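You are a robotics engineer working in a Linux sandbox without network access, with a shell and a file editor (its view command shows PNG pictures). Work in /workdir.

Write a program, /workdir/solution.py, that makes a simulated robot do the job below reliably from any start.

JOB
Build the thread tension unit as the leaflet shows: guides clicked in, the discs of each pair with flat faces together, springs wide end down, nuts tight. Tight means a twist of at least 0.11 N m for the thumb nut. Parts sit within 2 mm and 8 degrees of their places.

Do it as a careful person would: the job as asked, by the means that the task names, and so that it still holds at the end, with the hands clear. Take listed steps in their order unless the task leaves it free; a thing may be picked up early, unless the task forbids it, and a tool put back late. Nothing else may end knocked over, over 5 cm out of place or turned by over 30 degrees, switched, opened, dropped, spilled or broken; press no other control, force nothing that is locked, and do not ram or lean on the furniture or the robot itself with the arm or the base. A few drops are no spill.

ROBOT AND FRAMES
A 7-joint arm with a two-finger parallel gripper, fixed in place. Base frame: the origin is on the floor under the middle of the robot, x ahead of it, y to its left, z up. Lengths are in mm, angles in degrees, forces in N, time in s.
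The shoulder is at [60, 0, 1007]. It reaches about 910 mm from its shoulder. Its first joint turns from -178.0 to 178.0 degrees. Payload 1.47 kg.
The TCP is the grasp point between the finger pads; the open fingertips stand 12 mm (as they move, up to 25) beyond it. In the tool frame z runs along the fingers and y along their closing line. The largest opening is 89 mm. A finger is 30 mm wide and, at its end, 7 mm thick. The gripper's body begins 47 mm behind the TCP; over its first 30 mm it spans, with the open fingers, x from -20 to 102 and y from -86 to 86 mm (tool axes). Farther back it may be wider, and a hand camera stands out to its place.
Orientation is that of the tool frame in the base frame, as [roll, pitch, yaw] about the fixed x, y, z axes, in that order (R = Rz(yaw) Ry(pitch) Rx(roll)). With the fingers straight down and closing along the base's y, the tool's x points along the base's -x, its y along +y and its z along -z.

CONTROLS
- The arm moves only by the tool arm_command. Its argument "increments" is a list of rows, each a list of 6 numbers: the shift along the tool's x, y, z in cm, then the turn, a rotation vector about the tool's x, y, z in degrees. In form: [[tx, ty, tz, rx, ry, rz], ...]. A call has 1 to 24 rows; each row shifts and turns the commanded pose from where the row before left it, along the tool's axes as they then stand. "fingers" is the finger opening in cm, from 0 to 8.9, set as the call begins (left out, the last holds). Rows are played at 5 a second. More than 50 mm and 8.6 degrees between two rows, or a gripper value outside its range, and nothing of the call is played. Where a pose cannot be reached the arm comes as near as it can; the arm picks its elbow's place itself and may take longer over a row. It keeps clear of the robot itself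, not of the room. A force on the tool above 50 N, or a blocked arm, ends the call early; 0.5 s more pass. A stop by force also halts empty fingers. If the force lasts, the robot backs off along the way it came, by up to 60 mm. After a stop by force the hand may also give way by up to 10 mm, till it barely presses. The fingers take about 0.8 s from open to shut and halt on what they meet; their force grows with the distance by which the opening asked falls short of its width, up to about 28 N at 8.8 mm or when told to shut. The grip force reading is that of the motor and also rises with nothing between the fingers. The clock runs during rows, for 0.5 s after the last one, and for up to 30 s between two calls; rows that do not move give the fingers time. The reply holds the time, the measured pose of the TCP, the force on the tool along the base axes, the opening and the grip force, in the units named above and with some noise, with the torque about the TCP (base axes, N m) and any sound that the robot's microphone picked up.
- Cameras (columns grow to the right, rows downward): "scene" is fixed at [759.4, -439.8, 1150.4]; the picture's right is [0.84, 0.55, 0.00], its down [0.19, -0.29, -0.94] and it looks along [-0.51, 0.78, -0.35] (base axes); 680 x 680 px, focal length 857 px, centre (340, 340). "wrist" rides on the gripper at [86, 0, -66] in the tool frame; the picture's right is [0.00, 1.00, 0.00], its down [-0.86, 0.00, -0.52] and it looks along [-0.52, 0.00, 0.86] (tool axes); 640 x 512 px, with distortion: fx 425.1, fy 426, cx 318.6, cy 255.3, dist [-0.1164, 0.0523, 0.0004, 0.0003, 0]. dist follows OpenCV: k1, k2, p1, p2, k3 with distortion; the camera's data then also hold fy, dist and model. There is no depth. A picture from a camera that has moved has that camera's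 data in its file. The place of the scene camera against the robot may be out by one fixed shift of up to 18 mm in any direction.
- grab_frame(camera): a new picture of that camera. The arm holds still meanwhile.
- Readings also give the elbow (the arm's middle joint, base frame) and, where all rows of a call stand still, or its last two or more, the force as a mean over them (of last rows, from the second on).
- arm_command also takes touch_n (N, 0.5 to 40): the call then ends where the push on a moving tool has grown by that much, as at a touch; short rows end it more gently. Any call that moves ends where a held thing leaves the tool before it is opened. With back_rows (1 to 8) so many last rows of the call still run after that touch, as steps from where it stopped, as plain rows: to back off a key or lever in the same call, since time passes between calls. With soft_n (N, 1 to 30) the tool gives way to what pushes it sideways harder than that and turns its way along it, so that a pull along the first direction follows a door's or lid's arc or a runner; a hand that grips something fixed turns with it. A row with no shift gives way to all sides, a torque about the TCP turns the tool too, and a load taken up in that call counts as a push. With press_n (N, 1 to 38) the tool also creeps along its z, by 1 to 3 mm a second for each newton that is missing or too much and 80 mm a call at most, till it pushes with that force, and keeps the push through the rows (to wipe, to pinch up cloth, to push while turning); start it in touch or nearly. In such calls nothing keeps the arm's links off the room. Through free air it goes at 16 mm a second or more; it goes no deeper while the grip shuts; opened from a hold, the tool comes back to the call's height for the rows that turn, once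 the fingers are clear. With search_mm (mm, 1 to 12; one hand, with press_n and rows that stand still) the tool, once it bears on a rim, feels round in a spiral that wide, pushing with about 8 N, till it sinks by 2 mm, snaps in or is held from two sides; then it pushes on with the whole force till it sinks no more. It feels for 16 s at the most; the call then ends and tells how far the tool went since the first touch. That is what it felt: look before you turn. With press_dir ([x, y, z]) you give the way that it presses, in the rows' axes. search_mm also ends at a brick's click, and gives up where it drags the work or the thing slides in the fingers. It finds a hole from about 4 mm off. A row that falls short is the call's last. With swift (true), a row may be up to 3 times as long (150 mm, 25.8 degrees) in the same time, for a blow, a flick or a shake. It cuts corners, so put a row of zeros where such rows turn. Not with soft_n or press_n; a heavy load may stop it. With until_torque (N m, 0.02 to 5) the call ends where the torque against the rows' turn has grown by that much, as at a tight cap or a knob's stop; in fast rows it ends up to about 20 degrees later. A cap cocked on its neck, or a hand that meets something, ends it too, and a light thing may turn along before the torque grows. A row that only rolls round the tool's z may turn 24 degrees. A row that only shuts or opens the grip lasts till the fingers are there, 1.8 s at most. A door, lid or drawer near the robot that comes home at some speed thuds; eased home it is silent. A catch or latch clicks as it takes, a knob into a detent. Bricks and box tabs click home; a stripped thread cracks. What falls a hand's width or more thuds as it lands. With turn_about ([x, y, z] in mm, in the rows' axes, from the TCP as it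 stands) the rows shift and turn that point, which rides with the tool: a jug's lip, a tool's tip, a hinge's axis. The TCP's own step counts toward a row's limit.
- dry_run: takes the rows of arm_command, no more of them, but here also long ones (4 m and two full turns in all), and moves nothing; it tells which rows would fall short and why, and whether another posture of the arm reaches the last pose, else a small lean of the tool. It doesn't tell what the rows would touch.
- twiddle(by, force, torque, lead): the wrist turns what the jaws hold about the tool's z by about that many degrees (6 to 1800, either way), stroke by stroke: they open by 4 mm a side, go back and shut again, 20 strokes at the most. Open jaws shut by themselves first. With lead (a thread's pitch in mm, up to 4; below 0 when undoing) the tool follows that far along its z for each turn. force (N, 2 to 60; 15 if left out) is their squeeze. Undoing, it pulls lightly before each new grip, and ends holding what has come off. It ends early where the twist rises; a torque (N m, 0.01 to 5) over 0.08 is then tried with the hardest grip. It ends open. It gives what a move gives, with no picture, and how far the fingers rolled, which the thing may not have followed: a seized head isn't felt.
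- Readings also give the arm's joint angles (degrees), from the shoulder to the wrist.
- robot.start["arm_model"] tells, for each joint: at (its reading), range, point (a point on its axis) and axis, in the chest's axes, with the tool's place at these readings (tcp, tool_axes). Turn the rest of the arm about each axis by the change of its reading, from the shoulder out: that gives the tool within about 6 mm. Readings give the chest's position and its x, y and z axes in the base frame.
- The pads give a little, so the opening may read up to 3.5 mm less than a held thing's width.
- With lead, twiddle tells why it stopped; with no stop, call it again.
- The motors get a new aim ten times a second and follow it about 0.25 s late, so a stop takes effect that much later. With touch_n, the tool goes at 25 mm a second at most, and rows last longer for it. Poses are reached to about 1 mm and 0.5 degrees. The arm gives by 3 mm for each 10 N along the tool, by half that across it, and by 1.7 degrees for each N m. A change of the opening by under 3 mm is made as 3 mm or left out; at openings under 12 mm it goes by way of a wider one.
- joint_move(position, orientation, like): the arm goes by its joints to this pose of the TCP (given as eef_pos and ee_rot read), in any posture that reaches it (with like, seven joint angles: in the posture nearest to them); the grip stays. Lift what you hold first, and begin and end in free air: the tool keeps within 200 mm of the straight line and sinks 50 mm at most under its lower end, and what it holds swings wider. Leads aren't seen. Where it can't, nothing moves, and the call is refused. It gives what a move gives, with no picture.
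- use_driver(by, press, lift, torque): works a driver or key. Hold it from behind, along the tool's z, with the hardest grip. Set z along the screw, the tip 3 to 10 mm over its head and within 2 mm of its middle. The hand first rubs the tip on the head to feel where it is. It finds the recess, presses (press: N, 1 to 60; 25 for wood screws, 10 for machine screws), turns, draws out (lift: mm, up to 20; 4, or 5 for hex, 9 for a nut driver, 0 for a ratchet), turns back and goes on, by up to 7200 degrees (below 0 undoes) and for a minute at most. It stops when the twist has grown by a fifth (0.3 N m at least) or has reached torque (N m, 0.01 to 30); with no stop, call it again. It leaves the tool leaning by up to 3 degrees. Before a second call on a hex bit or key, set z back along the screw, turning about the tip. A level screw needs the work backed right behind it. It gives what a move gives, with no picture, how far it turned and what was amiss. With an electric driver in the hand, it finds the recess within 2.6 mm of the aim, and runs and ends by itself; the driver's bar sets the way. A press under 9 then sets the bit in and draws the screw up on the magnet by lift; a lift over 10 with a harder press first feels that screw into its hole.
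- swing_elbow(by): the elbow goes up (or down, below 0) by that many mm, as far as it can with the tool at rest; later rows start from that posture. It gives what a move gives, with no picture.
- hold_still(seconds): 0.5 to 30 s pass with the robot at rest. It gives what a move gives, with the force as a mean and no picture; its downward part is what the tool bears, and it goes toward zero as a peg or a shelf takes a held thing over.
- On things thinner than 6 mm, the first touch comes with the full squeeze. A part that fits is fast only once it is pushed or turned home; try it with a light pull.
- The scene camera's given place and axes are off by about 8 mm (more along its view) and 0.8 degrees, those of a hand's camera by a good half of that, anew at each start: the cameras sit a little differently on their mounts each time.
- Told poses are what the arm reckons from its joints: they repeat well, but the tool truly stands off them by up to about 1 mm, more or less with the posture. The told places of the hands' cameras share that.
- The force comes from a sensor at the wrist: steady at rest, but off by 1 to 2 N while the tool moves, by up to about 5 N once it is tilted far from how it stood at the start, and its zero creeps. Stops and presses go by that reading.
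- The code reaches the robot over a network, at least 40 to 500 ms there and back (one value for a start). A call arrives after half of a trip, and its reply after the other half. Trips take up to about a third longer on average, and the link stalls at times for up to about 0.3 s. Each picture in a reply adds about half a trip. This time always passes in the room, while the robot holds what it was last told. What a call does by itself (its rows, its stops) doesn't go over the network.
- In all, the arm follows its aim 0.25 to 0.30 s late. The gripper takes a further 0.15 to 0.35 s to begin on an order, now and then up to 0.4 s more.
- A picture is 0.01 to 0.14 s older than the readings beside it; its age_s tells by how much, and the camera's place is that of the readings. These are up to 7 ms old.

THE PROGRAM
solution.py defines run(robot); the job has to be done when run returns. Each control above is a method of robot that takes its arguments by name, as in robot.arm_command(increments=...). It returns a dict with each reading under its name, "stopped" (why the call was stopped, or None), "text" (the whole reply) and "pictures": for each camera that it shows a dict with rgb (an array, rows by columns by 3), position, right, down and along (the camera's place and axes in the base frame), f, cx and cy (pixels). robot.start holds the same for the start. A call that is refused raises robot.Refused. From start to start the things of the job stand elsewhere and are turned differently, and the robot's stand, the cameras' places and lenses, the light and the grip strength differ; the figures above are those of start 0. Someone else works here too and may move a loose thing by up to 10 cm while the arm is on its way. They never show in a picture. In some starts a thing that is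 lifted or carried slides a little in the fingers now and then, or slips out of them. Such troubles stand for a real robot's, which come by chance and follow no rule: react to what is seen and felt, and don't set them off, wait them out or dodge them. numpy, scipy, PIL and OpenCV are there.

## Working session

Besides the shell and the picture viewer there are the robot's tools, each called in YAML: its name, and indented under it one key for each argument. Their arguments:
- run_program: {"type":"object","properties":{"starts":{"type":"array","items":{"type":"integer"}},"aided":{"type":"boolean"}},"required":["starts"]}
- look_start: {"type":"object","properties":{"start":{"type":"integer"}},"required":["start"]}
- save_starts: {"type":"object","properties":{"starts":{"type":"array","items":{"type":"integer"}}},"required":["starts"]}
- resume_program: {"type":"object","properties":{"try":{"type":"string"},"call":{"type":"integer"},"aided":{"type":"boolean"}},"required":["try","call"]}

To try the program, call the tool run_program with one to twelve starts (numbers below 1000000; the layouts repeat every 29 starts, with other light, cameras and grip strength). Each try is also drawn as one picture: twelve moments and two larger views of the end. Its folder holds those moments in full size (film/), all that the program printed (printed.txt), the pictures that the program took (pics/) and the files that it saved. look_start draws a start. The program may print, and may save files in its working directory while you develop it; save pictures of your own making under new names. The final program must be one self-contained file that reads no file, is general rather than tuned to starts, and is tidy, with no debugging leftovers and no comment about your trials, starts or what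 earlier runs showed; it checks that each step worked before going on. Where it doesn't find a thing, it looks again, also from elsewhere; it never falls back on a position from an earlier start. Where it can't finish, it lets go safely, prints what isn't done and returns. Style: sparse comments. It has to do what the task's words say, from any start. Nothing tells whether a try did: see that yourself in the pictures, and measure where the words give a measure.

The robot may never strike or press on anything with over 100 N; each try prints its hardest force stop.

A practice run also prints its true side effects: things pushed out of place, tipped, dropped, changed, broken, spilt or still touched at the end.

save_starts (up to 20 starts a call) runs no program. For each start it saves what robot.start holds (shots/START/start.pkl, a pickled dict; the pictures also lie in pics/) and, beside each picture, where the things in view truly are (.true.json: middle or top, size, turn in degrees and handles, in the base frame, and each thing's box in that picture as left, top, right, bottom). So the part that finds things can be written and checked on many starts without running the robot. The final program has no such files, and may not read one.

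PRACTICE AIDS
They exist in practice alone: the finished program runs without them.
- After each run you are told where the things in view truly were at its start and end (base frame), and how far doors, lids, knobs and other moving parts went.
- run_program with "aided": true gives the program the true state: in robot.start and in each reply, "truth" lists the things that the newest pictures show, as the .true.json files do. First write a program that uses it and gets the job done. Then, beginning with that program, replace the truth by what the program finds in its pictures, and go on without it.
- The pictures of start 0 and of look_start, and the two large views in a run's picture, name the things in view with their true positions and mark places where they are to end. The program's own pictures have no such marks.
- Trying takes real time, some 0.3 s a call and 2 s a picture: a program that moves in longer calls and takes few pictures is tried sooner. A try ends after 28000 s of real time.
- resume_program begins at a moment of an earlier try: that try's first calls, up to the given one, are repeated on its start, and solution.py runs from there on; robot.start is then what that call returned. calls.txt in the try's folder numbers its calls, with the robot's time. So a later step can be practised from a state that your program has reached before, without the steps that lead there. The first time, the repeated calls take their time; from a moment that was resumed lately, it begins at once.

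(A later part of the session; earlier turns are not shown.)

```bash
cd /workdir && wc -l dev/p*.py && cat dev/mk.sh && ls
```

```text
  410 dev/p1_arm.py
  217 dev/p2_see.py
  129 dev/p3_survey.py
  347 dev/p4_things.py
  205 dev/p5_bench.py
  317 dev/p6_job.py
 1625 total
cd /workdir; cat dev/p[0-9]_*.py "$@" > solution.py; python -m pyflakes solution.py 2>/dev/null | head; python -c "import ast;ast.parse(open('solution.py').read())"
dev
pics
runs
shots
solution.py
start0
```

```bash
cd /workdir && cat dev/p6_job.py
```

```text
# ---------------------------------------------------------------- the job

PROBES = ((0, 0), (2.5, 0), (-2.5, 0), (0, 2), (0, -2), (5, 0), (-5, 0))


class Job:
    """The part for the present step is 'held', or 'placed', or lies loose near the 'hints', or is still on its peg."""

    def __init__(self, robot):
        self.robot = robot
        self.bench = Bench(robot)
        self.arm = self.bench.arm
        self.steps = list(product((GUIDE, *STACK), (1, -1)))
        self.held, self.placed, self.hints = None, False, []

    def come_over(self, goals, lift):
        """Takes the hand over the best of these poses: one with room round it, and with the least turn of the wrist."""
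        arm, boxes = self.arm, self.bench.obstacles()
        goals = sorted(goals, key=lambda goal: abs(wrap(goal.yaw - arm.azimuth(goal.p))) / 60 - min(arm.room(goal, boxes), 12))
        return goals[arm.travel(goals, lift)]

    def check_place(self, fixture, view):
        if not fixture.refit(view):
            self.bench.locate(fixture, None if self.held else 89)
            raise Trouble(f'the {fixture.NAME} was not where it had been')

    def grip(self, kind, width, middle, axis):
        """Shuts the fingers on a part whose pose is known."""
        arm = self.arm
        if abs(arm.fingers(0) - width) > 3:
            arm.fingers(width + 8)
            raise Trouble(f'the fingers missed the {kind.name}')
        self.held = Held(kind, (middle - arm.p) @ arm.R * [1, 0, 1], axis @ arm.R)

    def let_go(self):
        self.arm.fingers(max(self.arm.opening, self.held.kind.width) + 9)
        self.held = None

    @property
    def has_slipped(self):
        return self.held is not None and self.arm.opening < 1.5

    def take_from_peg(self, kind, board, peg):
        arm = self.arm

        def place():
            return board.foot(peg, kind) + (fingertip(kind.width) - kind.grip) * UP

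        board.parts[peg] = None
        try:
            self.come_over([Hand(place(), board.yaw + turn, 0, kind.width + 10) for turn in range(0, 360, 30)], 36)
        finally:
            board.parts[peg] = kind
        self.check_place(board, self.bench.look())
        arm.move(place() + (kind.height + kind.grip + 3) * UP, rest=2)
        board.parts[peg], self.hints = None, [place()]
        if arm.feel(place(), 5, step=3) and arm.p[2] > place()[2] + 3:
            raise Trouble(f'the fingers cannot get down to the {kind.name}')
        self.grip(kind, kind.width, board.foot(peg, kind) + kind.height / 2 * UP, -arm.R[:, 2])
        arm.move(arm.aim + 12 * UP, step=4)
        arm.move(arm.aim + 28 * UP)

    def reach_for(self, part, ways):
        return ways[self.arm.travel([pinch.hand(part) for pinch in ways], 30, 5 if part.kind is GUIDE else 3)]

    def take_loose(self, kind):
        arm = self.arm
        part = self.bench.seek(kind, self.hints or self.bench.sighted[:2])
        self.hints = [part.centre]
        if abs(part.x[3]) < 8:
            part.x[3] = 0
        direct, others = pinches(part, arm.azimuth(part.centre))
        try:
            pinch = self.reach_for(part, direct)
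        except NoWay:
            pinch = self.reach_for(part, others)
        fit = fit_outline([self.bench.look()], kind.edges, part.pose, [part.x], 14, [3, 3, 3, 0.01])
        if fit.support < 0.45:
            raise Trouble(f'the {kind.name} is no longer where it was')
        part.x = fit.x
        hand = pinch.hand(part)
        arm.move(hand.p + 7 * UP, hand.R, rest=2)
        if arm.feel(hand.p - (0 if pinch.gap else 2) * UP, 4) and arm.p[2] > hand.p[2] + 2:
            raise Trouble(f'the fingers cannot get down to the {kind.name}')
        self.grip(kind, pinch.width, part.centre, part.pose(part.x)[1][:, 2])
        self.held.ready = pinch in direct
        arm.move(arm.aim + 35 * UP)

    def fetch(self, kind):
        """Takes a part from a peg, unless one is astray; that one may have fallen onto a peg again."""
        pegs = [(board, peg) for board in self.bench.boards for peg in board.parts]
        for (board, peg), hint in product(pegs, [] if kind is GUIDE else self.hints):
            foot = board.foot(peg, kind)
            if not board.parts[peg] and apart(foot, hint) < 15 and sits(kind, self.bench.look_at(foot, slant=True), foot):
                return self.take_from_peg(kind, board, peg)
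        for board, peg in pegs:
            if board.parts[peg] is kind and not self.hints:
                return self.take_from_peg(kind, board, peg)
        return self.take_loose(kind)

    def lay_out(self):
        """Puts the held part on a free place: a guide lying with its head to the robot, others as upright as can be."""
        arm, held = self.arm, self.held

        def cost(tilt):
            rise = held.over((0, 0), 0, tilt)[0].x[3]
            return abs(rise - (0 if held.kind is GUIDE else 90)) + abs(tilt) / 10

        def handy(part):
            part.x[3] = 0
            return all(arm.can_reach(BY_THE_HEAD[0].hand(replace(part, x=part.x + [0, 0, off, 0])), 30, 15)
                       for off in (-10, 10))

        tilts = sorted(range(-35, 56, 5), key=cost)[:3]
        for tilt, place, turn in product(tilts, self.bench.free_places(), (0, 35, -35, 65, -65, 90, -90)):
            part, hand = held.over(place, arm.azimuth(place) + 180 + turn - held.over((0, 0), 0, tilt)[0].x[2], tilt)
            if arm.room(hand) > 10 and (held.kind is not GUIDE or handy(part)):
                with suppress(NoWay):
                    arm.travel([hand], lift=30, rest=0)
                    arm.move(hand.p + 8 * UP, rest=1)
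                    arm.feel(hand.p, 3)
                    self.let_go()
                    self.hints = [part.centre]
                    arm.move(arm.aim + 35 * UP)
                    return
        raise Trouble(f'there is no free place for the {held.kind.name}')

    def lower_onto(self, hand, enough, force):
        """Feels the held part into its hole or onto its post, from the hand's pose at which the two first meet."""
        arm, R = self.arm, hand.R
        for x, y in PROBES:
            spot = hand.p + turned([0, 0, hand.yaw]) @ [x, y, 0]
            arm.move(spot + 2.5 * UP, R, rest=3)
            if apart(arm.p, spot) > 0.5:
                arm.move(spot + 6 * UP)
                arm.move(spot + 2.5 * UP, rest=3)
            for radius in (0, 0.9, 1.6):
                if radius:
                    centre = np.r_[spot[:2], arm.p[2] - 1.4]
                    arm.send([(centre + radius * heading(angle), R) for angle in range(0, 451, 45)] + [(centre, R)], 1)
                    if arm.p[2] > centre[2] + 0.7:
                        continue
                arm.feel(spot - (enough + 1.2) * UP, force, step=0.8)
                if hand.p[2] - arm.p[2] > enough:
                    return
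            arm.move(np.r_[arm.aim[:2], max(arm.p[2], hand.p[2]) + 4])
        self.held.ready = False
        raise Trouble(f'the {self.held.kind.name} does not go on')

    def line_up(self, foot, yaws, lift):
        """Brings the held part upright over its place, has a last look at both, and gives the hand's yaw."""
        goals = [self.held.upright(foot, yaw) for yaw in yaws]
        goals = [goal for goal in goals if self.arm.room(replace(goal, opening=self.held.kind.width + 9)) > 5]
        yaw = self.come_over(goals, lift).yaw
        if self.has_slipped:
            raise Trouble('the part has slipped out')
        view = self.bench.look()
        self.check_place(self.bench.block, view)
        if self.held.measure(view):
            raise Trouble('the part has slid in the fingers')
        return yaw

    def set_in_hole(self, side):
        arm, block = self.arm, self.bench.block
        yaw = self.line_up(block.hole(side, PLATE + 2), range(0, 360, 15), 28)
        arm.sounds = ''
        self.lower_onto(self.held.upright(block.hole(side), yaw), 1.6, 4)
        self.let_go()
        self.placed = True
        arm.move(arm.aim + 35 * UP)

    def set_on_post(self, side):
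        arm, block, held, kind = self.arm, self.bench.block, self.held, self.held.kind

        def lowest():
            return PLATE + max(kind.seat + 2, kind.tips + held.overhang(held.tilt) - kind.height / 2)

        yaw = self.line_up(block.post(side, lowest() + 10), block.yaw + np.arange(0, 360, 30), POST_TOP + 14 - lowest())
        self.lower_onto(held.upright(block.post(side), yaw), {LOWER: 7, NUT: 3}.get(kind, 4), 5.5)
        bottom = held.upright(block.post(side, THREAD if kind is NUT else lowest()), yaw).p[2]
        for _ in range(3):
            if not arm.feel(np.r_[arm.aim[:2], bottom], 6, step=2.5) or arm.p[2] < bottom + 3:
                break
            arm.send([], rest=3)
        self.let_go()
        self.placed = True
        arm.move(np.r_[arm.aim[:2], POST_TOP + 45], rest=2)

    def touch_top(self, top, opening):
        """Feels with the fingertips how much higher than this point a part stands; None if there is none."""
        arm, yaw = self.arm, self.bench.block.yaw
        there = top + fingertip(opening) * UP
        self.come_over([Hand(there + 12 * UP, yaw + turn, 0, opening) for turn in range(0, 360, 30)], 24)
        return arm.p[2] - there[2] if arm.feel(there - 2.5 * UP, 4) else None

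    def click(self, side):
        """Presses a guide home; False if there is none in the hole."""
        arm, block = self.arm, self.bench.block
        top = block.hole(side, PLATE + GUIDE.seat + GUIDE.height)
        block.guides.add(side)
        before = self.touch_top(top, 0)
        if before is None or before > 6:
            block.guides.remove(side)
            return False
        for force in (15, 26, 38):
            if 'snap' in arm.sounds:
                break
            arm.send([], rest=6, press_n=force)
        arm.move(np.r_[arm.p[:2], top[2] + fingertip(0) + 6], rest=2)
        arm.feel(arm.aim - 9 * UP, 4)
        after = arm.p[2] - top[2] - fingertip(0)
        arm.move(arm.aim + 30 * UP)
        if after > (2.5 if 'snap' in arm.sounds or after < before - 0.8 else 0.7):
            raise Trouble('a guide does not click in')
        return True

    def screw(self, side):
        """Turns the nut that rests on the post till it is tight, in short strokes where there is little room.

        False if there is no nut.
        """
        arm = self.arm
        there = self.bench.block.post(side, THREAD + 2 + fingertip(NUT.width))
        hands = {yaw: Hand(there, yaw, 0, NUT.width + 10) for yaw in range(0, 360, 15)}
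        free = {yaw for yaw, hand in hands.items() if arm.room(hand.raised(-6)) > 3}
        start = self.come_over([hands[yaw] for yaw in free if all((yaw + turn) % 360 in free
                                                                  for turn in range(-75, 46, 15))], 20)
        arm.feel(there, 5, step=3)
        if abs(arm.fingers(0) - NUT.width) > 3:
            arm.fingers(start.opening)
            return False
        stroke = 1800 if len(free) == len(hands) else 60
        for _ in range(9000 // stroke):
            arm.take(self.robot.twiddle(by=stroke, force=15, torque=0.16, lead=2.0), anew=True)
            if 'torque' in str(arm.reply['stopped']):
                arm.move(np.r_[arm.aim[:2], POST_TOP + 45], rest=2)
                return True
            if stroke < 360:
                arm.move(np.r_[there[:2], arm.p[2]], start.R)
        raise Trouble('a nut does not get tight')

    def see_home(self, kind, side):
        """Checks a part on its post by eye, and else by pushing it down; False if it is not there."""
        block = self.bench.block
        if not sits(kind, self.bench.look(), block.post(side, PLATE + kind.seat)):
            high = self.touch_top(block.post(side, PLATE + kind.seat + kind.height), 9)
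            self.arm.move(np.r_[self.arm.aim[:2], POST_TOP + 45])
            if high is None or high < -1.8:
                return False
            if high > 2.5:
                raise Trouble(f'a {kind.name} does not go down its post')
        block.stacks[side].append(kind)
        return True

    def finish(self, kind, side):
        if kind is GUIDE:
            return self.click(side)
        return (kind is not NUT or self.screw(side)) and self.see_home(kind, side)

    def get_clear(self):
        with suppress(Trouble):
            self.arm.send([], rest=3)
            if self.arm.p[2] < 900:
                self.arm.move(self.arm.aim + 30 * UP, step=15, rest=2)

    def fit(self, kind, side):
        """Fetches a part, sets it on and sees it home, taking the work up again wherever it went wrong."""
        self.hints, self.placed, reason = [], False, f'the {kind.name} does not stay in its place'
        for _ in range(12):
            try:
                if not (self.placed or self.held):
                    self.fetch(kind)
                if self.held and not self.held.ready:
                    self.lay_out()
                    continue
                if self.held:
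                    (self.set_in_hole if kind is GUIDE else self.set_on_post)(side)
                if self.finish(kind, side):
                    return
                self.hints, self.placed = [self.arm.p], False
            except Missing:
                raise
            except Trouble as trouble:
                reason = trouble
            self.get_clear()
            if self.has_slipped:
                self.held, self.hints = None, [self.arm.p]
                self.placed = kind is not GUIDE and apart(self.arm.p, self.bench.block.post(side)) < 12
        raise Trouble(reason)

    def build(self):
        self.bench.get_bearings()
        while self.steps:
            self.fit(*self.steps[0])
            self.steps.pop(0)

    def withdraw(self):
        """Puts down what is still held and takes the hand clear."""
        self.get_clear()
        with suppress(Trouble):
            if self.held and not self.has_slipped:
                self.lay_out()
        with suppress(Trouble):
            self.arm.travel([self.arm.hand.raised(z - self.arm.aim[2]) for z in (960, 930, 900) if z > self.arm.aim[2]])


def run(robot):
    job = Job(robot)
    try:
        job.build()
    except (Trouble, robot.Refused) as trouble:
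        print(f'Stopped: {trouble}.')
        print('Not done:', ', '.join(kind.name for kind, _ in job.steps))
    with suppress(robot.Refused):
        job.withdraw()
```

```bash
cd /workdir && cat dev/p4_things.py
```

```text
# ---------------------------------------------------------------- the kit

@dataclass(frozen=True)
class Kind:
    """A turned part, the way up that it is fitted. Heights count from its foot.

    rims: (height, radius) of its edges. bore: the heights of its hole's two ends. rests: the rises of its axis at
    which it can lie loose. grip: how far the fingertips reach past its foot. peg: its foot over the table while it
    is on its peg. seat: its foot over the block's plate. tips: how near the plate the fingertips may come.
    """
    name: str
    width: float
    height: float
    rims: tuple
    bore: tuple = ()
    rests: tuple = (90, 0)
    grip: float = 7.5
    peg: float = 21.0
    seat: float = 0.0
    tips: float = 1.5

    def edges(self, eye):
        edges = turned_edges(self.rims, eye)
        if self.bore:
            edges = np.r_[edges, round_edge((0, 0, self.bore[int(eye[2] > self.bore[1])]), 3.4)]
        return edges


GUIDE = Kind('guide', 14, 24, ((0, 1.8), (1.2, 3), (7, 3), (7, 7), (10, 7), (12, 4), (14.2, 4), (16, 7), (23.7, 7)),
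             rests=(0, 25, -25, -90), seat=-7.0)
FELT = Kind('felt washer', 18, 5, ((0.2, 8.85), (4.8, 8.8)), (0.2, 4.8))
LOWER = Kind('lower disc', 30, 5, ((0, 14.8), (1.5, 15)), (3.6, 5), (90, -90), grip=5.0, peg=18.0, seat=2.2)
UPPER = Kind('upper disc', 30, 5, ((3.2, 14.8), (4.8, 15)), (0, 1.4), (90, -90), grip=7.0, seat=7.2, tips=5.5)
COLLAR = Kind('brass collar', 18.6, 5, ((0.2, 9.3), (4.9, 9.1)), (0.2, 4.9), seat=9.2, tips=14.0)
SPRING = Kind('cone spring', 20, 15, ((1.3, 9.4), (15, 5.8)), rests=(90, -14, -90), seat=14.2, tips=14.0)
STOP = Kind('stop washer', 18, 4, ((0, 8.8), (3.6, 8.8)), (0, 3.6), seat=29.0, tips=23.0)
NUT = Kind('thumb nut', 24, 14, ((0, 7.4), (3.6, 7.4), (3.6, 11.7), (13.8, 11.6)), (0, 13.8), (90, -90, 0),
           grip=4.0, seat=33.0, tips=20.0)
STACK = (FELT, LOWER, UPPER, COLLAR, SPRING, STOP, NUT)

PLATE, THREAD, POST_TOP, POST_X, HOLE_X = TABLE + 35.6, TABLE + 74, TABLE + 80, 31.0, 68.0
BOARD_ORDERS = (((UPPER, NUT, LOWER, SPRING), (STOP, FELT, COLLAR, None)),
                ((None, UPPER, NUT, LOWER), (STOP, SPRING, FELT, COLLAR)))


def likeness(kind, tone):
    """How well each colour suits a kind of part, from 0 to 1."""
    red, blue = tone[..., 1], tone[..., 2]
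    if kind is FELT:
        return ramp(red, 0.3, 0.5) * ramp(blue, -0.35, -0.2)
    if kind is STOP:
        return ramp(blue, 0.15, 0.3)
    yellow = ramp(-blue - 2 * red, 0.0, 0.08) * ramp(-blue, 0.1, 0.18) * ramp(red, -0.1, -0.03)
    if kind is COLLAR:
        brass = ramp(-blue, 0.3, 0.45) * ramp(-red, -0.55, -0.4) * ramp(-blue - 2 * red, -0.1, 0.05)
        return np.maximum(brass, yellow * ramp(tone[..., 0], 0.5, 0.7))
    if kind is NUT:
        return yellow
    return paleness(tone) if kind is GUIDE else ramp(-np.hypot(red, blue), -0.2, -0.1)


def colour_share(kind, view, foot, axes):
    """How much of a part, at this pose, shows the colour of its kind."""
    z, r = np.array(kind.rims).T
    points = np.vstack([round_edge((0, 0, h), 0.75 * np.interp(h, z, r), 10)[:, :3]
                        for h in np.linspace(z[0], z[-1], 7)[1:-1]])
    pixels = view.project(points @ axes.T + foot)
    shown = sample(view.clear(1), pixels) > 0.99
    return float(likeness(kind, sample(view.tone, pixels[shown])).mean()) if shown.sum() > 5 else 0.0


def sits(kind, view, foot):
    """Whether the picture shows such a part, upright, with its foot there."""
    fit = fit_outline([view], kind.edges, lambda x, view: (foot + x, np.eye(3)), [[0, 0, 0]], 2, [0.1, 0.1, 0.15])
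    return fit.support > 0.45 and np.abs(fit.x).max() < 3 and colour_share(kind, view, foot + fit.x, np.eye(3)) > 0.55


def shifted(edges, by):
    return edges + np.r_[by, 0, 0, 0]


class Fixture:
    """A thing that stands flat on the table. x: its place, its turn, and how much higher it seems to the arm."""
    NAME = LENGTH = WIDTH = TOP = colour = None

    def __init__(self, place, yaw):
        self.x = np.array([place[0], place[1], yaw, 0.0])

    @classmethod
    def find(cls, plan, views, allowed):
        tone, seen = plan.lay(views, cls.TOP, 30)
        score, place, yaw = plan.match_oblong(cls.colour(tone) * seen, cls.LENGTH, cls.WIDTH, allowed)
        if score < 0.45:
            raise Trouble(f'the {cls.NAME} is not in sight')
        return cls(place, yaw)

    @staticmethod
    def pose(x, view=None):
        return np.array([x[0], x[1], TABLE + x[3]]), turned([0, 0, x[2]])

    @property
    def yaw(self):
        return self.x[2]

    @property
    def middle(self):
        return self.at(0, 0, self.TOP)

    def at(self, x, y, z):
        origin, axes = self.pose(self.x)
        return origin + axes @ [x, y, z - TABLE]

    def box(self, x, y, length, width, top):
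        return upright_box(self.at(x, y, top), self.yaw, length, width, top + self.x[3])

    def refit(self, view, search=12):
        """Measures its place anew; False if it is not about where it was."""
        guesses = [self.x + [0, 0, turn, 0] for turn in (0, -1.5, 1.5)]
        fit = fit_outline([view], self.edges, self.pose, guesses, search, [3, 3, 0.3, 0.2])
        if fit.support < 0.4 or fit.count < 40 or abs(fit.x[3]) > 4:
            return False
        self.x = fit.x
        return True


class Block(Fixture):
    NAME, LENGTH, WIDTH, TOP, colour = 'block', 164.0, 55.0, PLATE, staticmethod(paleness)

    def __init__(self, place, yaw):
        super().__init__(place, yaw)
        self.guides = set()
        self.stacks = {1: [], -1: []}

    def post(self, side, z=POST_TOP):
        return self.at(side * POST_X, 0, z)

    def hole(self, side, z=PLATE):
        return self.at(side * HOLE_X, 0, z)

    def stack_top(self, side):
        return PLATE + max([kind.seat + kind.height for kind in self.stacks[side]], default=0)

    def edges(self, eye):
        edges = [oblong_edges(-82, 82, -31, 24, PLATE - TABLE)]
        for side in (1, -1):
            if side not in self.guides:
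                edges.append(round_edge((side * HOLE_X, 0, PLATE - TABLE), 3.4, 20))
            foot, top = np.array([side * POST_X, 0, self.stack_top(side) - TABLE + 4]), POST_TOP - TABLE
            if foot[2] < top - 5:
                post = turned_edges(((0, 3), (top - foot[2] - 1, 3), (top - foot[2], 2)), eye - foot)
                upright, tip = post[:, 5] > 0.5, post[:, 2] == top - foot[2]
                edges.append(shifted(np.r_[post[upright][::4], post[tip]], foot))
        return np.vstack(edges)

    def boxes(self):
        boxes = [self.box(0, 0, 170, 64, PLATE)]
        boxes += [self.box(side * HOLE_X, 0, 14, 14, PLATE + 18.5) for side in self.guides]
        for side, stack in self.stacks.items():
            boxes.append(self.box(side * POST_X, 0, 6, 6, POST_TOP))
            boxes += [self.box(side * POST_X, 0, kind.width, kind.width, PLATE + kind.seat + kind.height)
                      for kind in stack]
        return boxes


class Board(Fixture):
    """A peg board; 'parts' tells what is still on which peg, once that is known."""
    NAME, LENGTH, WIDTH, TOP, colour = 'peg board', 215.0, 115.0, TABLE + 11, staticmethod(woodiness)

    def __init__(self, place, yaw):
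        super().__init__(place, yaw)
        self.parts = {}

    def foot(self, peg, kind):
        return self.at(*peg, TABLE + kind.peg)

    def edges(self, eye):
        edges = [oblong_edges(-self.LENGTH / 2, self.LENGTH / 2, -self.WIDTH / 2, self.WIDTH / 2, self.TOP - TABLE)]
        for peg, kind in self.parts.items():
            if kind:
                foot = np.array([*peg, kind.peg])
                edges.append(shifted(turned_edges(kind.rims, eye - foot), foot))
        return np.vstack(edges)

    def boxes(self):
        boxes = [self.box(0, 0, self.LENGTH, self.WIDTH, self.TOP if self.parts else TABLE + 36)]
        for peg, kind in self.parts.items():
            width, top = (kind.width, max(kind.peg + kind.height, 28)) if kind else (12, 28)
            boxes.append(self.box(*peg, width, width, TABLE + top))
        return boxes

    def read(self, view):
        """Tells from the colours on the pegs which way round the board lies and what is where; False if unclear."""
        plan = Plan(self.x, 140, 1.5)
        tone, seen = plan.lay([view], TABLE + 25, 10)
        colours = {kind: cv2.dilate(cv2.blur(likeness(kind, tone) * seen.astype(np.float32), (7, 7)), np.ones((11, 11)))
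                   for kind in (FELT, STOP, COLLAR)}

        def score(board):
            return sum(sample(colours[kind], plan.index(board.foot(peg, kind)))[0]
                       for peg, kind in board.parts.items() if kind in colours)

        options = []
        for turn, order in product((0, 180), BOARD_ORDERS):
            options.append(Board(self.x, self.yaw + turn))
            options[-1].parts = {(55 * i - 82.5, 60 * j - 30.0): kind
                                 for j, row in enumerate(order) for i, kind in enumerate(row)}
        second, best = sorted(options, key=score)[-2:]
        if score(best) < score(second) + 0.4 or not best.refit(view):
            return False
        self.x, self.parts = best.x, best.parts
        return True


def spots(plan, image, size, allowed, least):
    """Patches of about this size in the image: how clear each is, and its place."""
    sigma = 0.3 * size / plan.cell
    blur = cv2.GaussianBlur(image.astype(np.float32), (0, 0), sigma)
    xy = np.gradient(np.gradient(blur, axis=0), axis=1)
    xx, yy = (np.gradient(np.gradient(blur, axis=k), axis=k) for k in (1, 0))
    roundness = -sigma ** 2 * ((xx + yy) / 2 + np.hypot((xx - yy) / 2, xy))
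    peaks = (roundness == cv2.dilate(roundness, np.ones((2 * int(2 * sigma) + 1,) * 2))) & (roundness > least) & allowed
    return list(zip(roundness[peaks], plan.points[peaks]))


@dataclass
class Loose:
    """A part that rests on a level floor. x: its middle, and the heading and rise of its axis from foot to top."""
    kind: Kind
    floor: float
    x: np.ndarray = None

    def pose(self, x, view=None):
        axes = turned([0, 0, x[2]]) @ turned([0, 90 - x[3], 0])
        z, r = np.array([*self.kind.rims, (0, 0), (self.kind.height, 0)]).T
        lowest = ((z - self.kind.height / 2) * axes[2, 2] - r * np.hypot(*axes[:2, 2])).min()
        return np.array([x[0], x[1], self.floor - lowest]) - axes[:, 2] * self.kind.height / 2, axes

    def along(self, height):
        foot, axes = self.pose(self.x)
        return foot + height * axes[:, 2]

    @property
    def centre(self):
        return self.along(self.kind.height / 2)


@dataclass
class Held:
    """A part between the fingers: its middle and its axis in the tool frame, and whether it can be set on so."""
    kind: Kind
    middle: np.ndarray
    axis: np.ndarray
    ready: bool = True

    @property
    def tilt(self):
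        """The tilt of the hand at which the part stands upright."""
        return float(np.degrees(np.arctan2(self.axis[0], -self.axis[2])))

    def upright(self, foot, yaw):
        return Hand(foot + self.kind.height / 2 * UP - hand_axes(yaw, self.tilt) @ self.middle, yaw, self.tilt)

    def overhang(self, tilt):
        """How far the fingertips reach down past the part's middle."""
        down = -hand_axes(0, tilt)[2]
        return down[2] * fingertip(self.kind.width) + 15 * abs(down[0]) - down @ self.middle

    def over(self, place, yaw, tilt):
        """The part as it would touch the table at this place, and the hand's pose for putting it there."""
        R = hand_axes(yaw, tilt)
        axis = R @ self.axis
        rise = np.degrees(np.arctan2(axis[2], np.hypot(*axis[:2])))
        part = Loose(self.kind, TABLE, np.array([*place[:2], bearing(axis), rise]))
        middle = np.r_[place[:2], max(part.centre[2] + 0.5, TABLE + 1 + self.overhang(tilt))]
        return part, Hand(middle - R @ self.middle, yaw, tilt)

    def measure(self, view):
        """Sees how far the part, about upright, has sunk and turned in the fingers; True if by much."""
        down = -view.R[2]

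        def pose(x, view):
            axes = turned([0, 180 - self.tilt + x[1], 0])
            return view.to_base(self.middle + x[0] * down - axes[:, 2] * self.kind.height / 2), view.R @ axes

        fit = fit_outline([view], self.kind.edges, pose, [[sunk, 0] for sunk in range(-3, 19, 3)], 7, [5, 1.0])
        sunk, turn = fit.x * (np.abs(fit.x) > [1.5, 7.0]) * (fit.support > 0.45)
        self.middle, self.axis = self.middle + sunk * down, turned([0, turn, 0]) @ self.axis
        return bool(turn) or abs(sunk) > 4


@dataclass
class Pinch:
    """A way to take a loose part: by the spot at this height of its axis, which comes to the tool's x = across.

    turn is the hand's yaw against the part's heading, and gap the room under the fingertips.
    """
    height: float
    width: float
    opening: float
    turn: float
    tilt: float = 0.0
    across: float = 0.0
    gap: float = 1.0

    def depth(self, part):
        """How far the spot lies behind the fingertips."""
        sine, cosine = np.sin(np.radians(self.tilt)), np.cos(np.radians(self.tilt))
        over_tips = part.along(self.height)[2] - part.floor - self.gap
        return (over_tips - (15 * np.sign(self.tilt) + self.across) * sine) / cosine

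    def hand(self, part):
        R = hand_axes(part.x[2] + self.turn, self.tilt)
        p = part.along(self.height) - R @ [self.across, 0, fingertip(self.width) - self.depth(part)]
        return Hand(p, part.x[2] + self.turn, self.tilt, self.opening)

    def lack(self, part):
        """By how much the hand would fall short of standing the part upright."""
        axis = part.pose(part.x)[1][:, 2] @ hand_axes(part.x[2] + self.turn, self.tilt)
        tilt = np.degrees(np.arctan2(axis[0], -axis[2]))
        return max(0.0, tilt - 55, -45 - tilt)


BY_THE_HEAD = [Pinch(21.0, 14, opening, 180, 50, -9) for opening in (26, 20)]


def pinches(part, azimuth):
    """Ways to pick up a loose part, the best first: those after which it can be set on at once, and the others."""
    kind, standing = part.kind, abs(part.x[3]) > 60
    just_move = kind is GUIDE and not standing
    waist = np.mean([height for height, radius in kind.rims if 2 * radius > kind.width - 1.5])
    holds = [(waist, kind.width, turn) for turn in range(0, 360, 30 if standing else 180)]
    holds += [(kind.height / 2, kind.height, turn) for turn in (90, -90) if just_move]

    def cost(pinch):
        away = abs(wrap(part.x[2] + pinch.turn - azimuth))
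        return ((0 if just_move else pinch.lack(part) / 2) + 4 * (pinch.width != kind.width) + abs(pinch.tilt) / 8 +
                abs(pinch.across) / 3 + away / 90 + 15 / (pinch.opening - pinch.width))

    tilts, offsets = (0, 15, -15, 30, -30, 45, 55), (0, 5, -5, 10, -10, 13, -13)
    ways = [Pinch(height, width, width + room, turn, tilt, across, float(kind is GUIDE))
            for (height, width, turn), tilt, across, room in product(holds, tilts, offsets, (12, 5))]
    ways = sorted((pinch for pinch in ways if pinch.depth(part) > (3 if pinch.tilt else 0.5)), key=cost)
    if kind is GUIDE:
        return BY_THE_HEAD if abs(part.x[3]) < 8 else [], ways
    return [pinch for pinch in ways if not pinch.lack(part)], [pinch for pinch in ways if pinch.lack(part)]
```

```bash
cd /workdir && cat dev/p5_bench.py dev/dbg.py dev/x_slip.py
```

```text
# ---------------------------------------------------------------- finding things

SWEEPS = (((-36, 0, 36), 450.0), ((-45, -15, 15, 45), 370.0))


def apart(a, b):
    return float(np.hypot(a[0] - b[0], a[1] - b[1]))


class Bench:
    """What stands on and round the bench, and the looking that finds it. 'sighted' holds places of loose guides."""

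    def __init__(self, robot):
        self.robot = robot
        self.arm = Arm(robot, self.obstacles)
        wrist = robot.start['pictures']['wrist']
        self.mount = Mount(self.arm.R.T @ (wrist['position'] - self.arm.p), self.arm.R.T @ camera_axes(wrist))
        self.azimuth = self.mat = self.block = None
        self.scenery, self.leaflet, self.boards, self.sighted = [], [], [], []

    def fixtures(self):
        return self.boards + [self.block] if self.block else []

    def obstacles(self):
        robot = upright_box(self.arm.chain.shoulder, 0, 150, 150, 1100)
        boxes = [robot] + self.scenery + self.leaflet + [box for thing in self.fixtures() for box in thing.boxes()]
        return boxes + [upright_box(place, 0, 26, 26, TABLE + 15) for place in self.sighted]

    def look(self):
        picture = self.robot.grab_frame(camera='wrist')['pictures']['wrist']
        return View(picture, self.arm.p, self.arm.R, self.mount, self.arm.opening)

    def look_at(self, point, distance=170.0, side=0.0, opening=89, slant=False):
        """A picture of a point, from about this far, this much round from the robot's side, from above or aslant."""
        goals, tilts = [], (0, -10, 8) if slant else (25, 40, 5)
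        for farther, turn, tilt in product((0, 60, 140), (0, 45, -45, 90, -90, 135, -135, 180), tilts):
            yaw = self.arm.azimuth(point) + side + turn
            offset = self.mount.p + self.mount.R @ [0, -0.05, 1] * (distance + farther)
            goals.append(Hand(point - hand_axes(yaw, tilt) @ offset, yaw, tilt, opening))
        self.arm.travel(goals, clearance=15)
        return self.look()

    def survey(self, turns, reach):
        views = []
        for yaw in self.azimuth + np.array(turns):
            with suppress(NoWay):
                self.arm.travel([Hand(self.arm.chain.shoulder + r * heading(yaw) + 83 * UP, yaw, 35, 89)
                                 for r in (reach, reach - 40, reach - 80)])
                views.append(self.look())
        return views

    def face_the_mat(self):
        for _ in range(3):
            picture = self.robot.grab_frame(camera='scene')['pictures']['scene']
            view = View(picture, np.array(picture['position']), camera_axes(picture), Mount(np.zeros(3), np.eye(3)))
            plan = Plan(np.zeros(2), 900, 6.0)
            tone, seen = plan.lay([view], TABLE)
            green = (greenness(tone) > 0.5) & seen
            if green.sum() > 200:
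                self.azimuth = self.arm.azimuth(plan.points[green].mean(0))
                far = self.arm.chain.shoulder + 1050 * heading(self.azimuth)
                self.scenery = [upright_box(far, self.azimuth, 1000, 2000, 1040)]
                self.arm.straighten()
                return
            self.arm.straighten()
        raise Trouble('the mat is not in sight')

    def map_out(self, views):
        """Finds the furniture and the boards in pictures of the whole bench, and gives the block as they show it."""
        shoulder = self.arm.chain.shoulder
        plan = Plan(shoulder + 450 * heading(self.azimuth), 600, 3.0)
        tone, seen = plan.lay(views, TABLE, 30)
        self.mat = find_mat(plan, tone, seen, shoulder)
        self.leaflet = find_leaflet(plan, tone, seen, self.mat)
        self.scenery = find_surroundings(plan, tone, seen, self.mat)
        allowed = plan.near([self.mat], 10) & ~plan.near(self.leaflet[:2], 20)
        first = Board.find(plan, views, allowed)
        self.boards = [first, Board.find(plan, views, allowed & ~plan.near(first.boxes(), 40))]
        return Block.find(plan, views, allowed)

    def calibrate(self, overview):
        """Finds how the wrist camera truly sits, from pictures of the block taken all round it."""
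        block, told, views = self.block, self.mount, [overview]
        azimuth = self.arm.azimuth(block.middle)
        for along, turn, tilt, z in ((0, 0, 10, 930), (50, -30, 20, 875), (-50, -75, 0, 870), (50, -160, 0, 870),
                                     (-30, -20, -25, 885), (50, 75, 0, 870), (-50, 150, 0, 870), (0, 100, 25, 875)):
            with suppress(NoWay):
                self.arm.travel([Hand(block.at(along, 0, z + higher), azimuth + turn * share, tilt * share, 89)
                                 for higher in (0, 40) for share in (1, 0.8, 0.6)], clearance=15)
                views.append(self.look())
        if len(views) < 5:
            raise Trouble('there is no room to look at the block')

        def stage(x):
            for view in views:
                view.mount = told.changed(x[3:])

        guesses = [[*block.x[:2], block.yaw + turn + more] + [0] * 7 for turn in (0, 180) for more in (-1.5, 0, 1.5)]
        fit = fit_outline(views, block.edges, lambda x, view: block.pose([*x[:3], 0]), guesses, 50,
                          [20, 20, 5, 5, 5, 5, 0.3, 0.3, 0.3, 0.1], stage)
        if fit.support < 0.6:
            raise Trouble('the block does not look as it should')
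        block.x[:3], self.mount = fit.x[:3], told.changed(fit.x[3:])

    def locate(self, fixture, opening=89):
        """Takes a good look at a fixture, which may be a hand's width from where it was thought to be."""
        plan = Plan(fixture.x, 260, 2.5)
        for side in (0, 60, -60):
            with suppress(Trouble):
                view = self.look_at(fixture.middle, 270, side, opening)
                found = fixture.find(plan, [view], np.linalg.norm(plan.points - plan.centre, axis=2) < 125)
                fixture.x[:3] = *found.x[:2], found.yaw + 180 * (abs(wrap(found.yaw - fixture.yaw)) > 90)
                if fixture.read(view) if isinstance(fixture, Board) and not fixture.parts else fixture.refit(view):
                    return
        raise Trouble(f'the {fixture.NAME} does not look as it should')

    def get_bearings(self):
        self.face_the_mat()
        for sweeps in (SWEEPS[:1], SWEEPS[::-1], SWEEPS):
            views = [view for sweep in sweeps for view in self.survey(*sweep)]
            try:
                self.block = self.map_out(views)
                self.calibrate(min(views, key=lambda view: apart(view.eye, self.block.x)))
                for view in views:
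                    view.mount = self.mount
                self.map_out(views)
                for board in self.boards:
                    self.locate(board)
                self.sighted = self.candidates(GUIDE, views, self.mat.centre, 480, 0.15)[:3]
                return
            except Trouble as trouble:
                reason = trouble
        raise reason

    def candidates(self, kind, views, centre, half, least=0.06):
        """Places on the mat, the boards and the block where a loose part of this kind seems to lie, likeliest first."""
        plan, found = Plan(centre, half, 2.0), []
        boxes = self.leaflet + [box for thing in self.fixtures() for box in thing.boxes()]
        nearest = min(self.fixtures(), key=lambda thing: apart(thing.x, centre))
        floors = [(plan.near([self.mat], 25), TABLE + nearest.x[3] / 2)]
        floors += [(plan.near(thing.boxes()[:1], 1), thing.middle[2]) for thing in self.fixtures()]
        for cells, z in floors:
            tone, seen = plan.lay(views, z + min(kind.height, 14) / 2, 8, boxes)
            if (cells & seen).any():
                contrast = np.linalg.norm((tone - np.median(tone[cells & seen], 0)) * [0.5, 1, 1], axis=2)
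                image = likeness(kind, tone) * ramp(contrast, 0.05, 0.2) * seen
                image *= ramp(tone[..., 0], 0, 0.6) if kind is GUIDE else 1
                found += [(worth, place + z * UP) for worth, place in spots(plan, image, max(kind.width, 17), cells & seen, least)]
        return [place for _, place in sorted(found, key=lambda spot: -spot[0])]

    @staticmethod
    def recognise(kind, view, place):
        """The loose part on the floor at about this place, or None."""
        part, fits = Loose(kind, place[2]), []
        for rise in kind.rests:
            lying = abs(rise) < 90
            guesses = [[*place[:2], yaw, rise] for yaw in range(0, 360, 15 if lying else 360)]
            fit = fit_outline([view], kind.edges, part.pose, guesses, 24, [20, 20, 20, 3] if lying else [20, 20, 0.01, 0.01])
            if fit.support > 0.5 and fit.count > 0.6 * len(kind.edges(UP * 200)) and \
                    colour_share(kind, view, *part.pose(fit.x)) > 0.4:
                fits.append(fit)
        return replace(part, x=max(fits, key=lambda fit: fit.support ** 3 * fit.count).x) if fits else None

    def search_near(self, kind, hint, side, tried):
        view = self.look_at(np.r_[hint[:2], TABLE + 7], side=side, slant=kind is not GUIDE)
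        self.sighted = [place for place in self.sighted if apart(place, hint) > 30]
        for place in sorted(self.candidates(kind, [view], hint, 130)[:4], key=lambda place: apart(place, hint)):
            if all(apart(place, other) > 12 for other in tried):
                tried.append(place)
                if apart(place, hint) > 45:
                    view = self.look_at(place + 7 * UP, side=side, slant=kind is not GUIDE)
                part = self.recognise(kind, view, place)
                if part:
                    others = self.candidates(GUIDE, [view], part.x, 90, 0.15)
                    self.sighted = [place for place in self.sighted if all(apart(place, p) > 20 for p in others)]
                    self.sighted = [place for place in self.sighted + others if apart(place, part.x) > 13]
                    return part
        return None

    def seek(self, kind, hints):
        """Finds a loose part: near the hints first, then all over the bench."""
        for sweep, side in ((None, 0), (SWEEPS[1], 0), (SWEEPS[0], 60)):
            if sweep:
                hints = self.candidates(kind, self.survey(*sweep), self.mat.centre, 480)[:4]
            tried = []
            for hint in hints:
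                with suppress(NoWay):
                    part = self.search_near(kind, hint, side, tried)
                    if part:
                        return part
        raise Missing(f'a {kind.name} is not to be found')

    def free_places(self):
        """Places on the mat with room round them and at a handy distance, the best first."""
        cells = Plan(self.mat.centre, 380, 20.0).points.reshape(-1, 3)
        cells = cells[(np.abs((cells - self.mat.centre) @ self.mat.axes)[:, :2] < self.mat.half[:2] - 50).all(1)]
        reach = np.linalg.norm((cells - self.arm.chain.shoulder)[:, :2], axis=1)
        worth = np.minimum(box_distance(cells + (TABLE + 10) * UP, self.obstacles()), 80) - 0.15 * np.abs(reach - 500)
        places = []
        for cell in cells[np.argsort(-worth)[:150]]:
            if all(apart(cell, place) > 35 for place in places):
                places.append(cell)
        return places


import pickle as _pk, sys as _sys, time as _time, traceback as _tb
_LOG = []; _OUT = open('trace.txt', 'w'); _S = {}
np.set_printoptions(precision=2, suppress=True, linewidth=200)
def _say(*a): print(*a, file=_OUT, flush=True)
def _who(n=3): return "<".join(_sys._getframe(k).f_code.co_name for k in (n - 1, n))
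class _Robot:
    def __init__(s, r): s._r = r; s.n = 0; s.start = r.start; s.Refused = r.Refused
    def __getattr__(s, k):
        f = getattr(s._r, k)
        def call(**kw):
            try: r = f(**kw)
            except s.Refused as e: _say('  REFUSED', k, str(e)[:200]); raise
            s.n += 1; s.last = r
            if k == 'grab_frame': return r
            if k == 'dry_run':
                if any(c.isdigit() for c in r['text']): _say('  dry', r['text'][:150])
                return r
            if k == 'joint_move': _say(f'  #{s.n} joint_move', np.round(r['joint angles']))
            special = {q: v for q, v in kw.items() if q in ('touch_n', 'press_n', 'search_mm', 'soft_n', 'by', 'until_torque')}
            extra = {q: v for q, v in r.items() if q not in ('pictures', 'truth', 'text', 'eef_pos', 'ee_rot', 'contact_force', 'ft_torque', 'gripper_width', 'gripper_force', 'joint angles', 'elbow', 'chest position', 'chest axes', 'stopped', 'mean force', 'clock', 'stops so far') and not q.startswith(('joints allow', 'stopped in'))}
            h = _S.get('job') and _S['job'].held
            if h and 'fingers' not in kw and abs(r['gripper_width'] - _S.get('w', 0)) > 1.2: extra['NOTE width was'] = _S.get('w')
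            _S['w'] = r['gripper_width']
            if k == 'twiddle': extra['J7'] = r['joint angles'][6]
            if special or r['stopped'] or extra or 'mean force' in r and 'fingers' not in kw and not np.any(np.abs(kw['increments']) > 1e-9) and len(kw['increments']) > 1:
                st = r['stopped'] or ''
                _say(f'  #{s.n} {k[:3]}', special, r['eef_pos'], 'F', r.get('mean force', r['contact_force']), 'w', r['gripper_width'], 'TOUCH' if 'as much as was asked' in st else st, extra or '', *(['J7', r['joint angles'][6]] if _who(5).endswith('screw') else []))
            return r
        return call
_look = Bench.look
def _look2(self):
    v = _look(self); r = self.robot.last; p = r['pictures']['wrist']; tag = _who(3).replace('_look2<', '') + '<' + _sys._getframe(2).f_code.co_name; h = _S['job'].held
    _LOG.append(dict(name=tag, call=self.robot.n, pic={k: q for k, q in p.items() if k != 'rgb'}, p=v.p, R=v.R, q=self.arm.q, opening=v.opening, truth=r.get('truth'), clock=self.arm.reply['clock'], mount=(self.mount.p, self.mount.R, self.mount.zoom),
                     block=None if self.block is None else (self.block.x.copy(), set(self.block.guides), {k: [q.name for q in s] for k, s in self.block.stacks.items()}),
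                     boards=[(b.x.copy(), {k: q and q.name for k, q in b.parts.items()}) for b in self.boards], held=h and (h.kind.name, h.middle, h.axis), sighted=list(self.sighted)))
    _pk.dump(_LOG, open('log.pkl', 'wb'))
    _say(f'#{self.robot.n} pic{len(_LOG) - 1} {tag}', v.p, np.round(hand_angles(v.R)), 'w', v.opening, 't', round(self.arm.reply['clock']), 'q', np.round(self.arm.q[[2, 4, 6]]))
    return v
Bench.look = _look2
_fit = fit_outline
def fit_outline(*a, **k):
    f = _fit(*a, **k); _say('   fit', _sys._getframe(1).f_code.co_name, f.x, round(f.support, 2), f.count); return f
_sits = sits
def sits(*a):
    r = _sits(*a)
    if not r: _say('   NOTE does not sit', round(colour_share(a[0], a[1], a[2], np.eye(3)), 2))
    return r
def _tinit(self, *a):
    Exception.__init__(self, *a); _say('  TROUBLE', _sys._getframe(1).f_code.co_name, *a)
Trouble.__init__ = _tinit
def _wrap(cls, name):
    f = getattr(cls, name)
    def g(self, *a, **k):
        if name == 'fit': _S['job'] = self; _say('==', name, [getattr(q, 'name', q) for q in a], 'call', self.robot.n)
        if name == 'build': _S['job'] = self
        if name in ('lay_out', 'locate', 'survey'): _say('   NOTE' if name == 'lay_out' else '  ', name)
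        r = f(self, *a, **k)
        if name == 'grip': _say('   held', self.held.kind.name, self.held.middle, round(self.held.tilt, 1), self.arm.opening)
        elif name == 'lower_onto': _say('   lowered', a[0].p, round(a[0].p[2] - self.arm.p[2], 1))
        elif name == 'touch_top': _say('   top', r and round(r, 1))
        return r
    setattr(cls, name, g)
for _n in ('fit', 'build', 'grip', 'lower_onto', 'lay_out', 'touch_top'): _wrap(Job, _n)
for _n in ('locate', 'survey'): _wrap(Bench, _n)
_run = run
def run(robot):
    try: _run(_Robot(robot))
    except Exception: _say(_tb.format_exc()); raise


_line_up, _jfit = Job.line_up, Job.fit
def _slip(self, foot, yaws, lift):
    arm = self.arm; rng = _S.setdefault('rng', np.random.default_rng(int(self.bench.block.x[1] + 1000)))
    if _S.pop('drop', None):
        a = arm.p.copy(); f = rng.choice([0, *rng.uniform(0.1, 0.9, 8), 1]); goal = self.held.upright(foot, arm.hand.yaw); p = a + (goal.p - a) * f
        if f: arm.travel([Hand(np.r_[p[:2], z], arm.hand.yaw, arm.hand.tilt) for z in (845, 865, 885)], rest=0)
        _say('   NOTE dropping', self.held.kind.name, round(f, 2), arm.aim); arm.fingers(arm.opening + 6); arm.fingers(0)
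        raise Trouble('forced slip')
    return _line_up(self, foot, yaws, lift)
def _fit2(self, kind, side):
    _S['drop'] = True
    try: _jfit(self, kind, side)
    except Trouble as t:
        _say('   NOTE GAVE UP', t)
        if self.held: self.lay_out()
        self.held = None
        if kind is not GUIDE: self.bench.block.stacks[side].append(kind)
Job.line_up, Job.fit = _slip, _fit2
_screw = Job.screw
Job.screw = lambda self, side: _screw(self, side) if side == 1 else True
```

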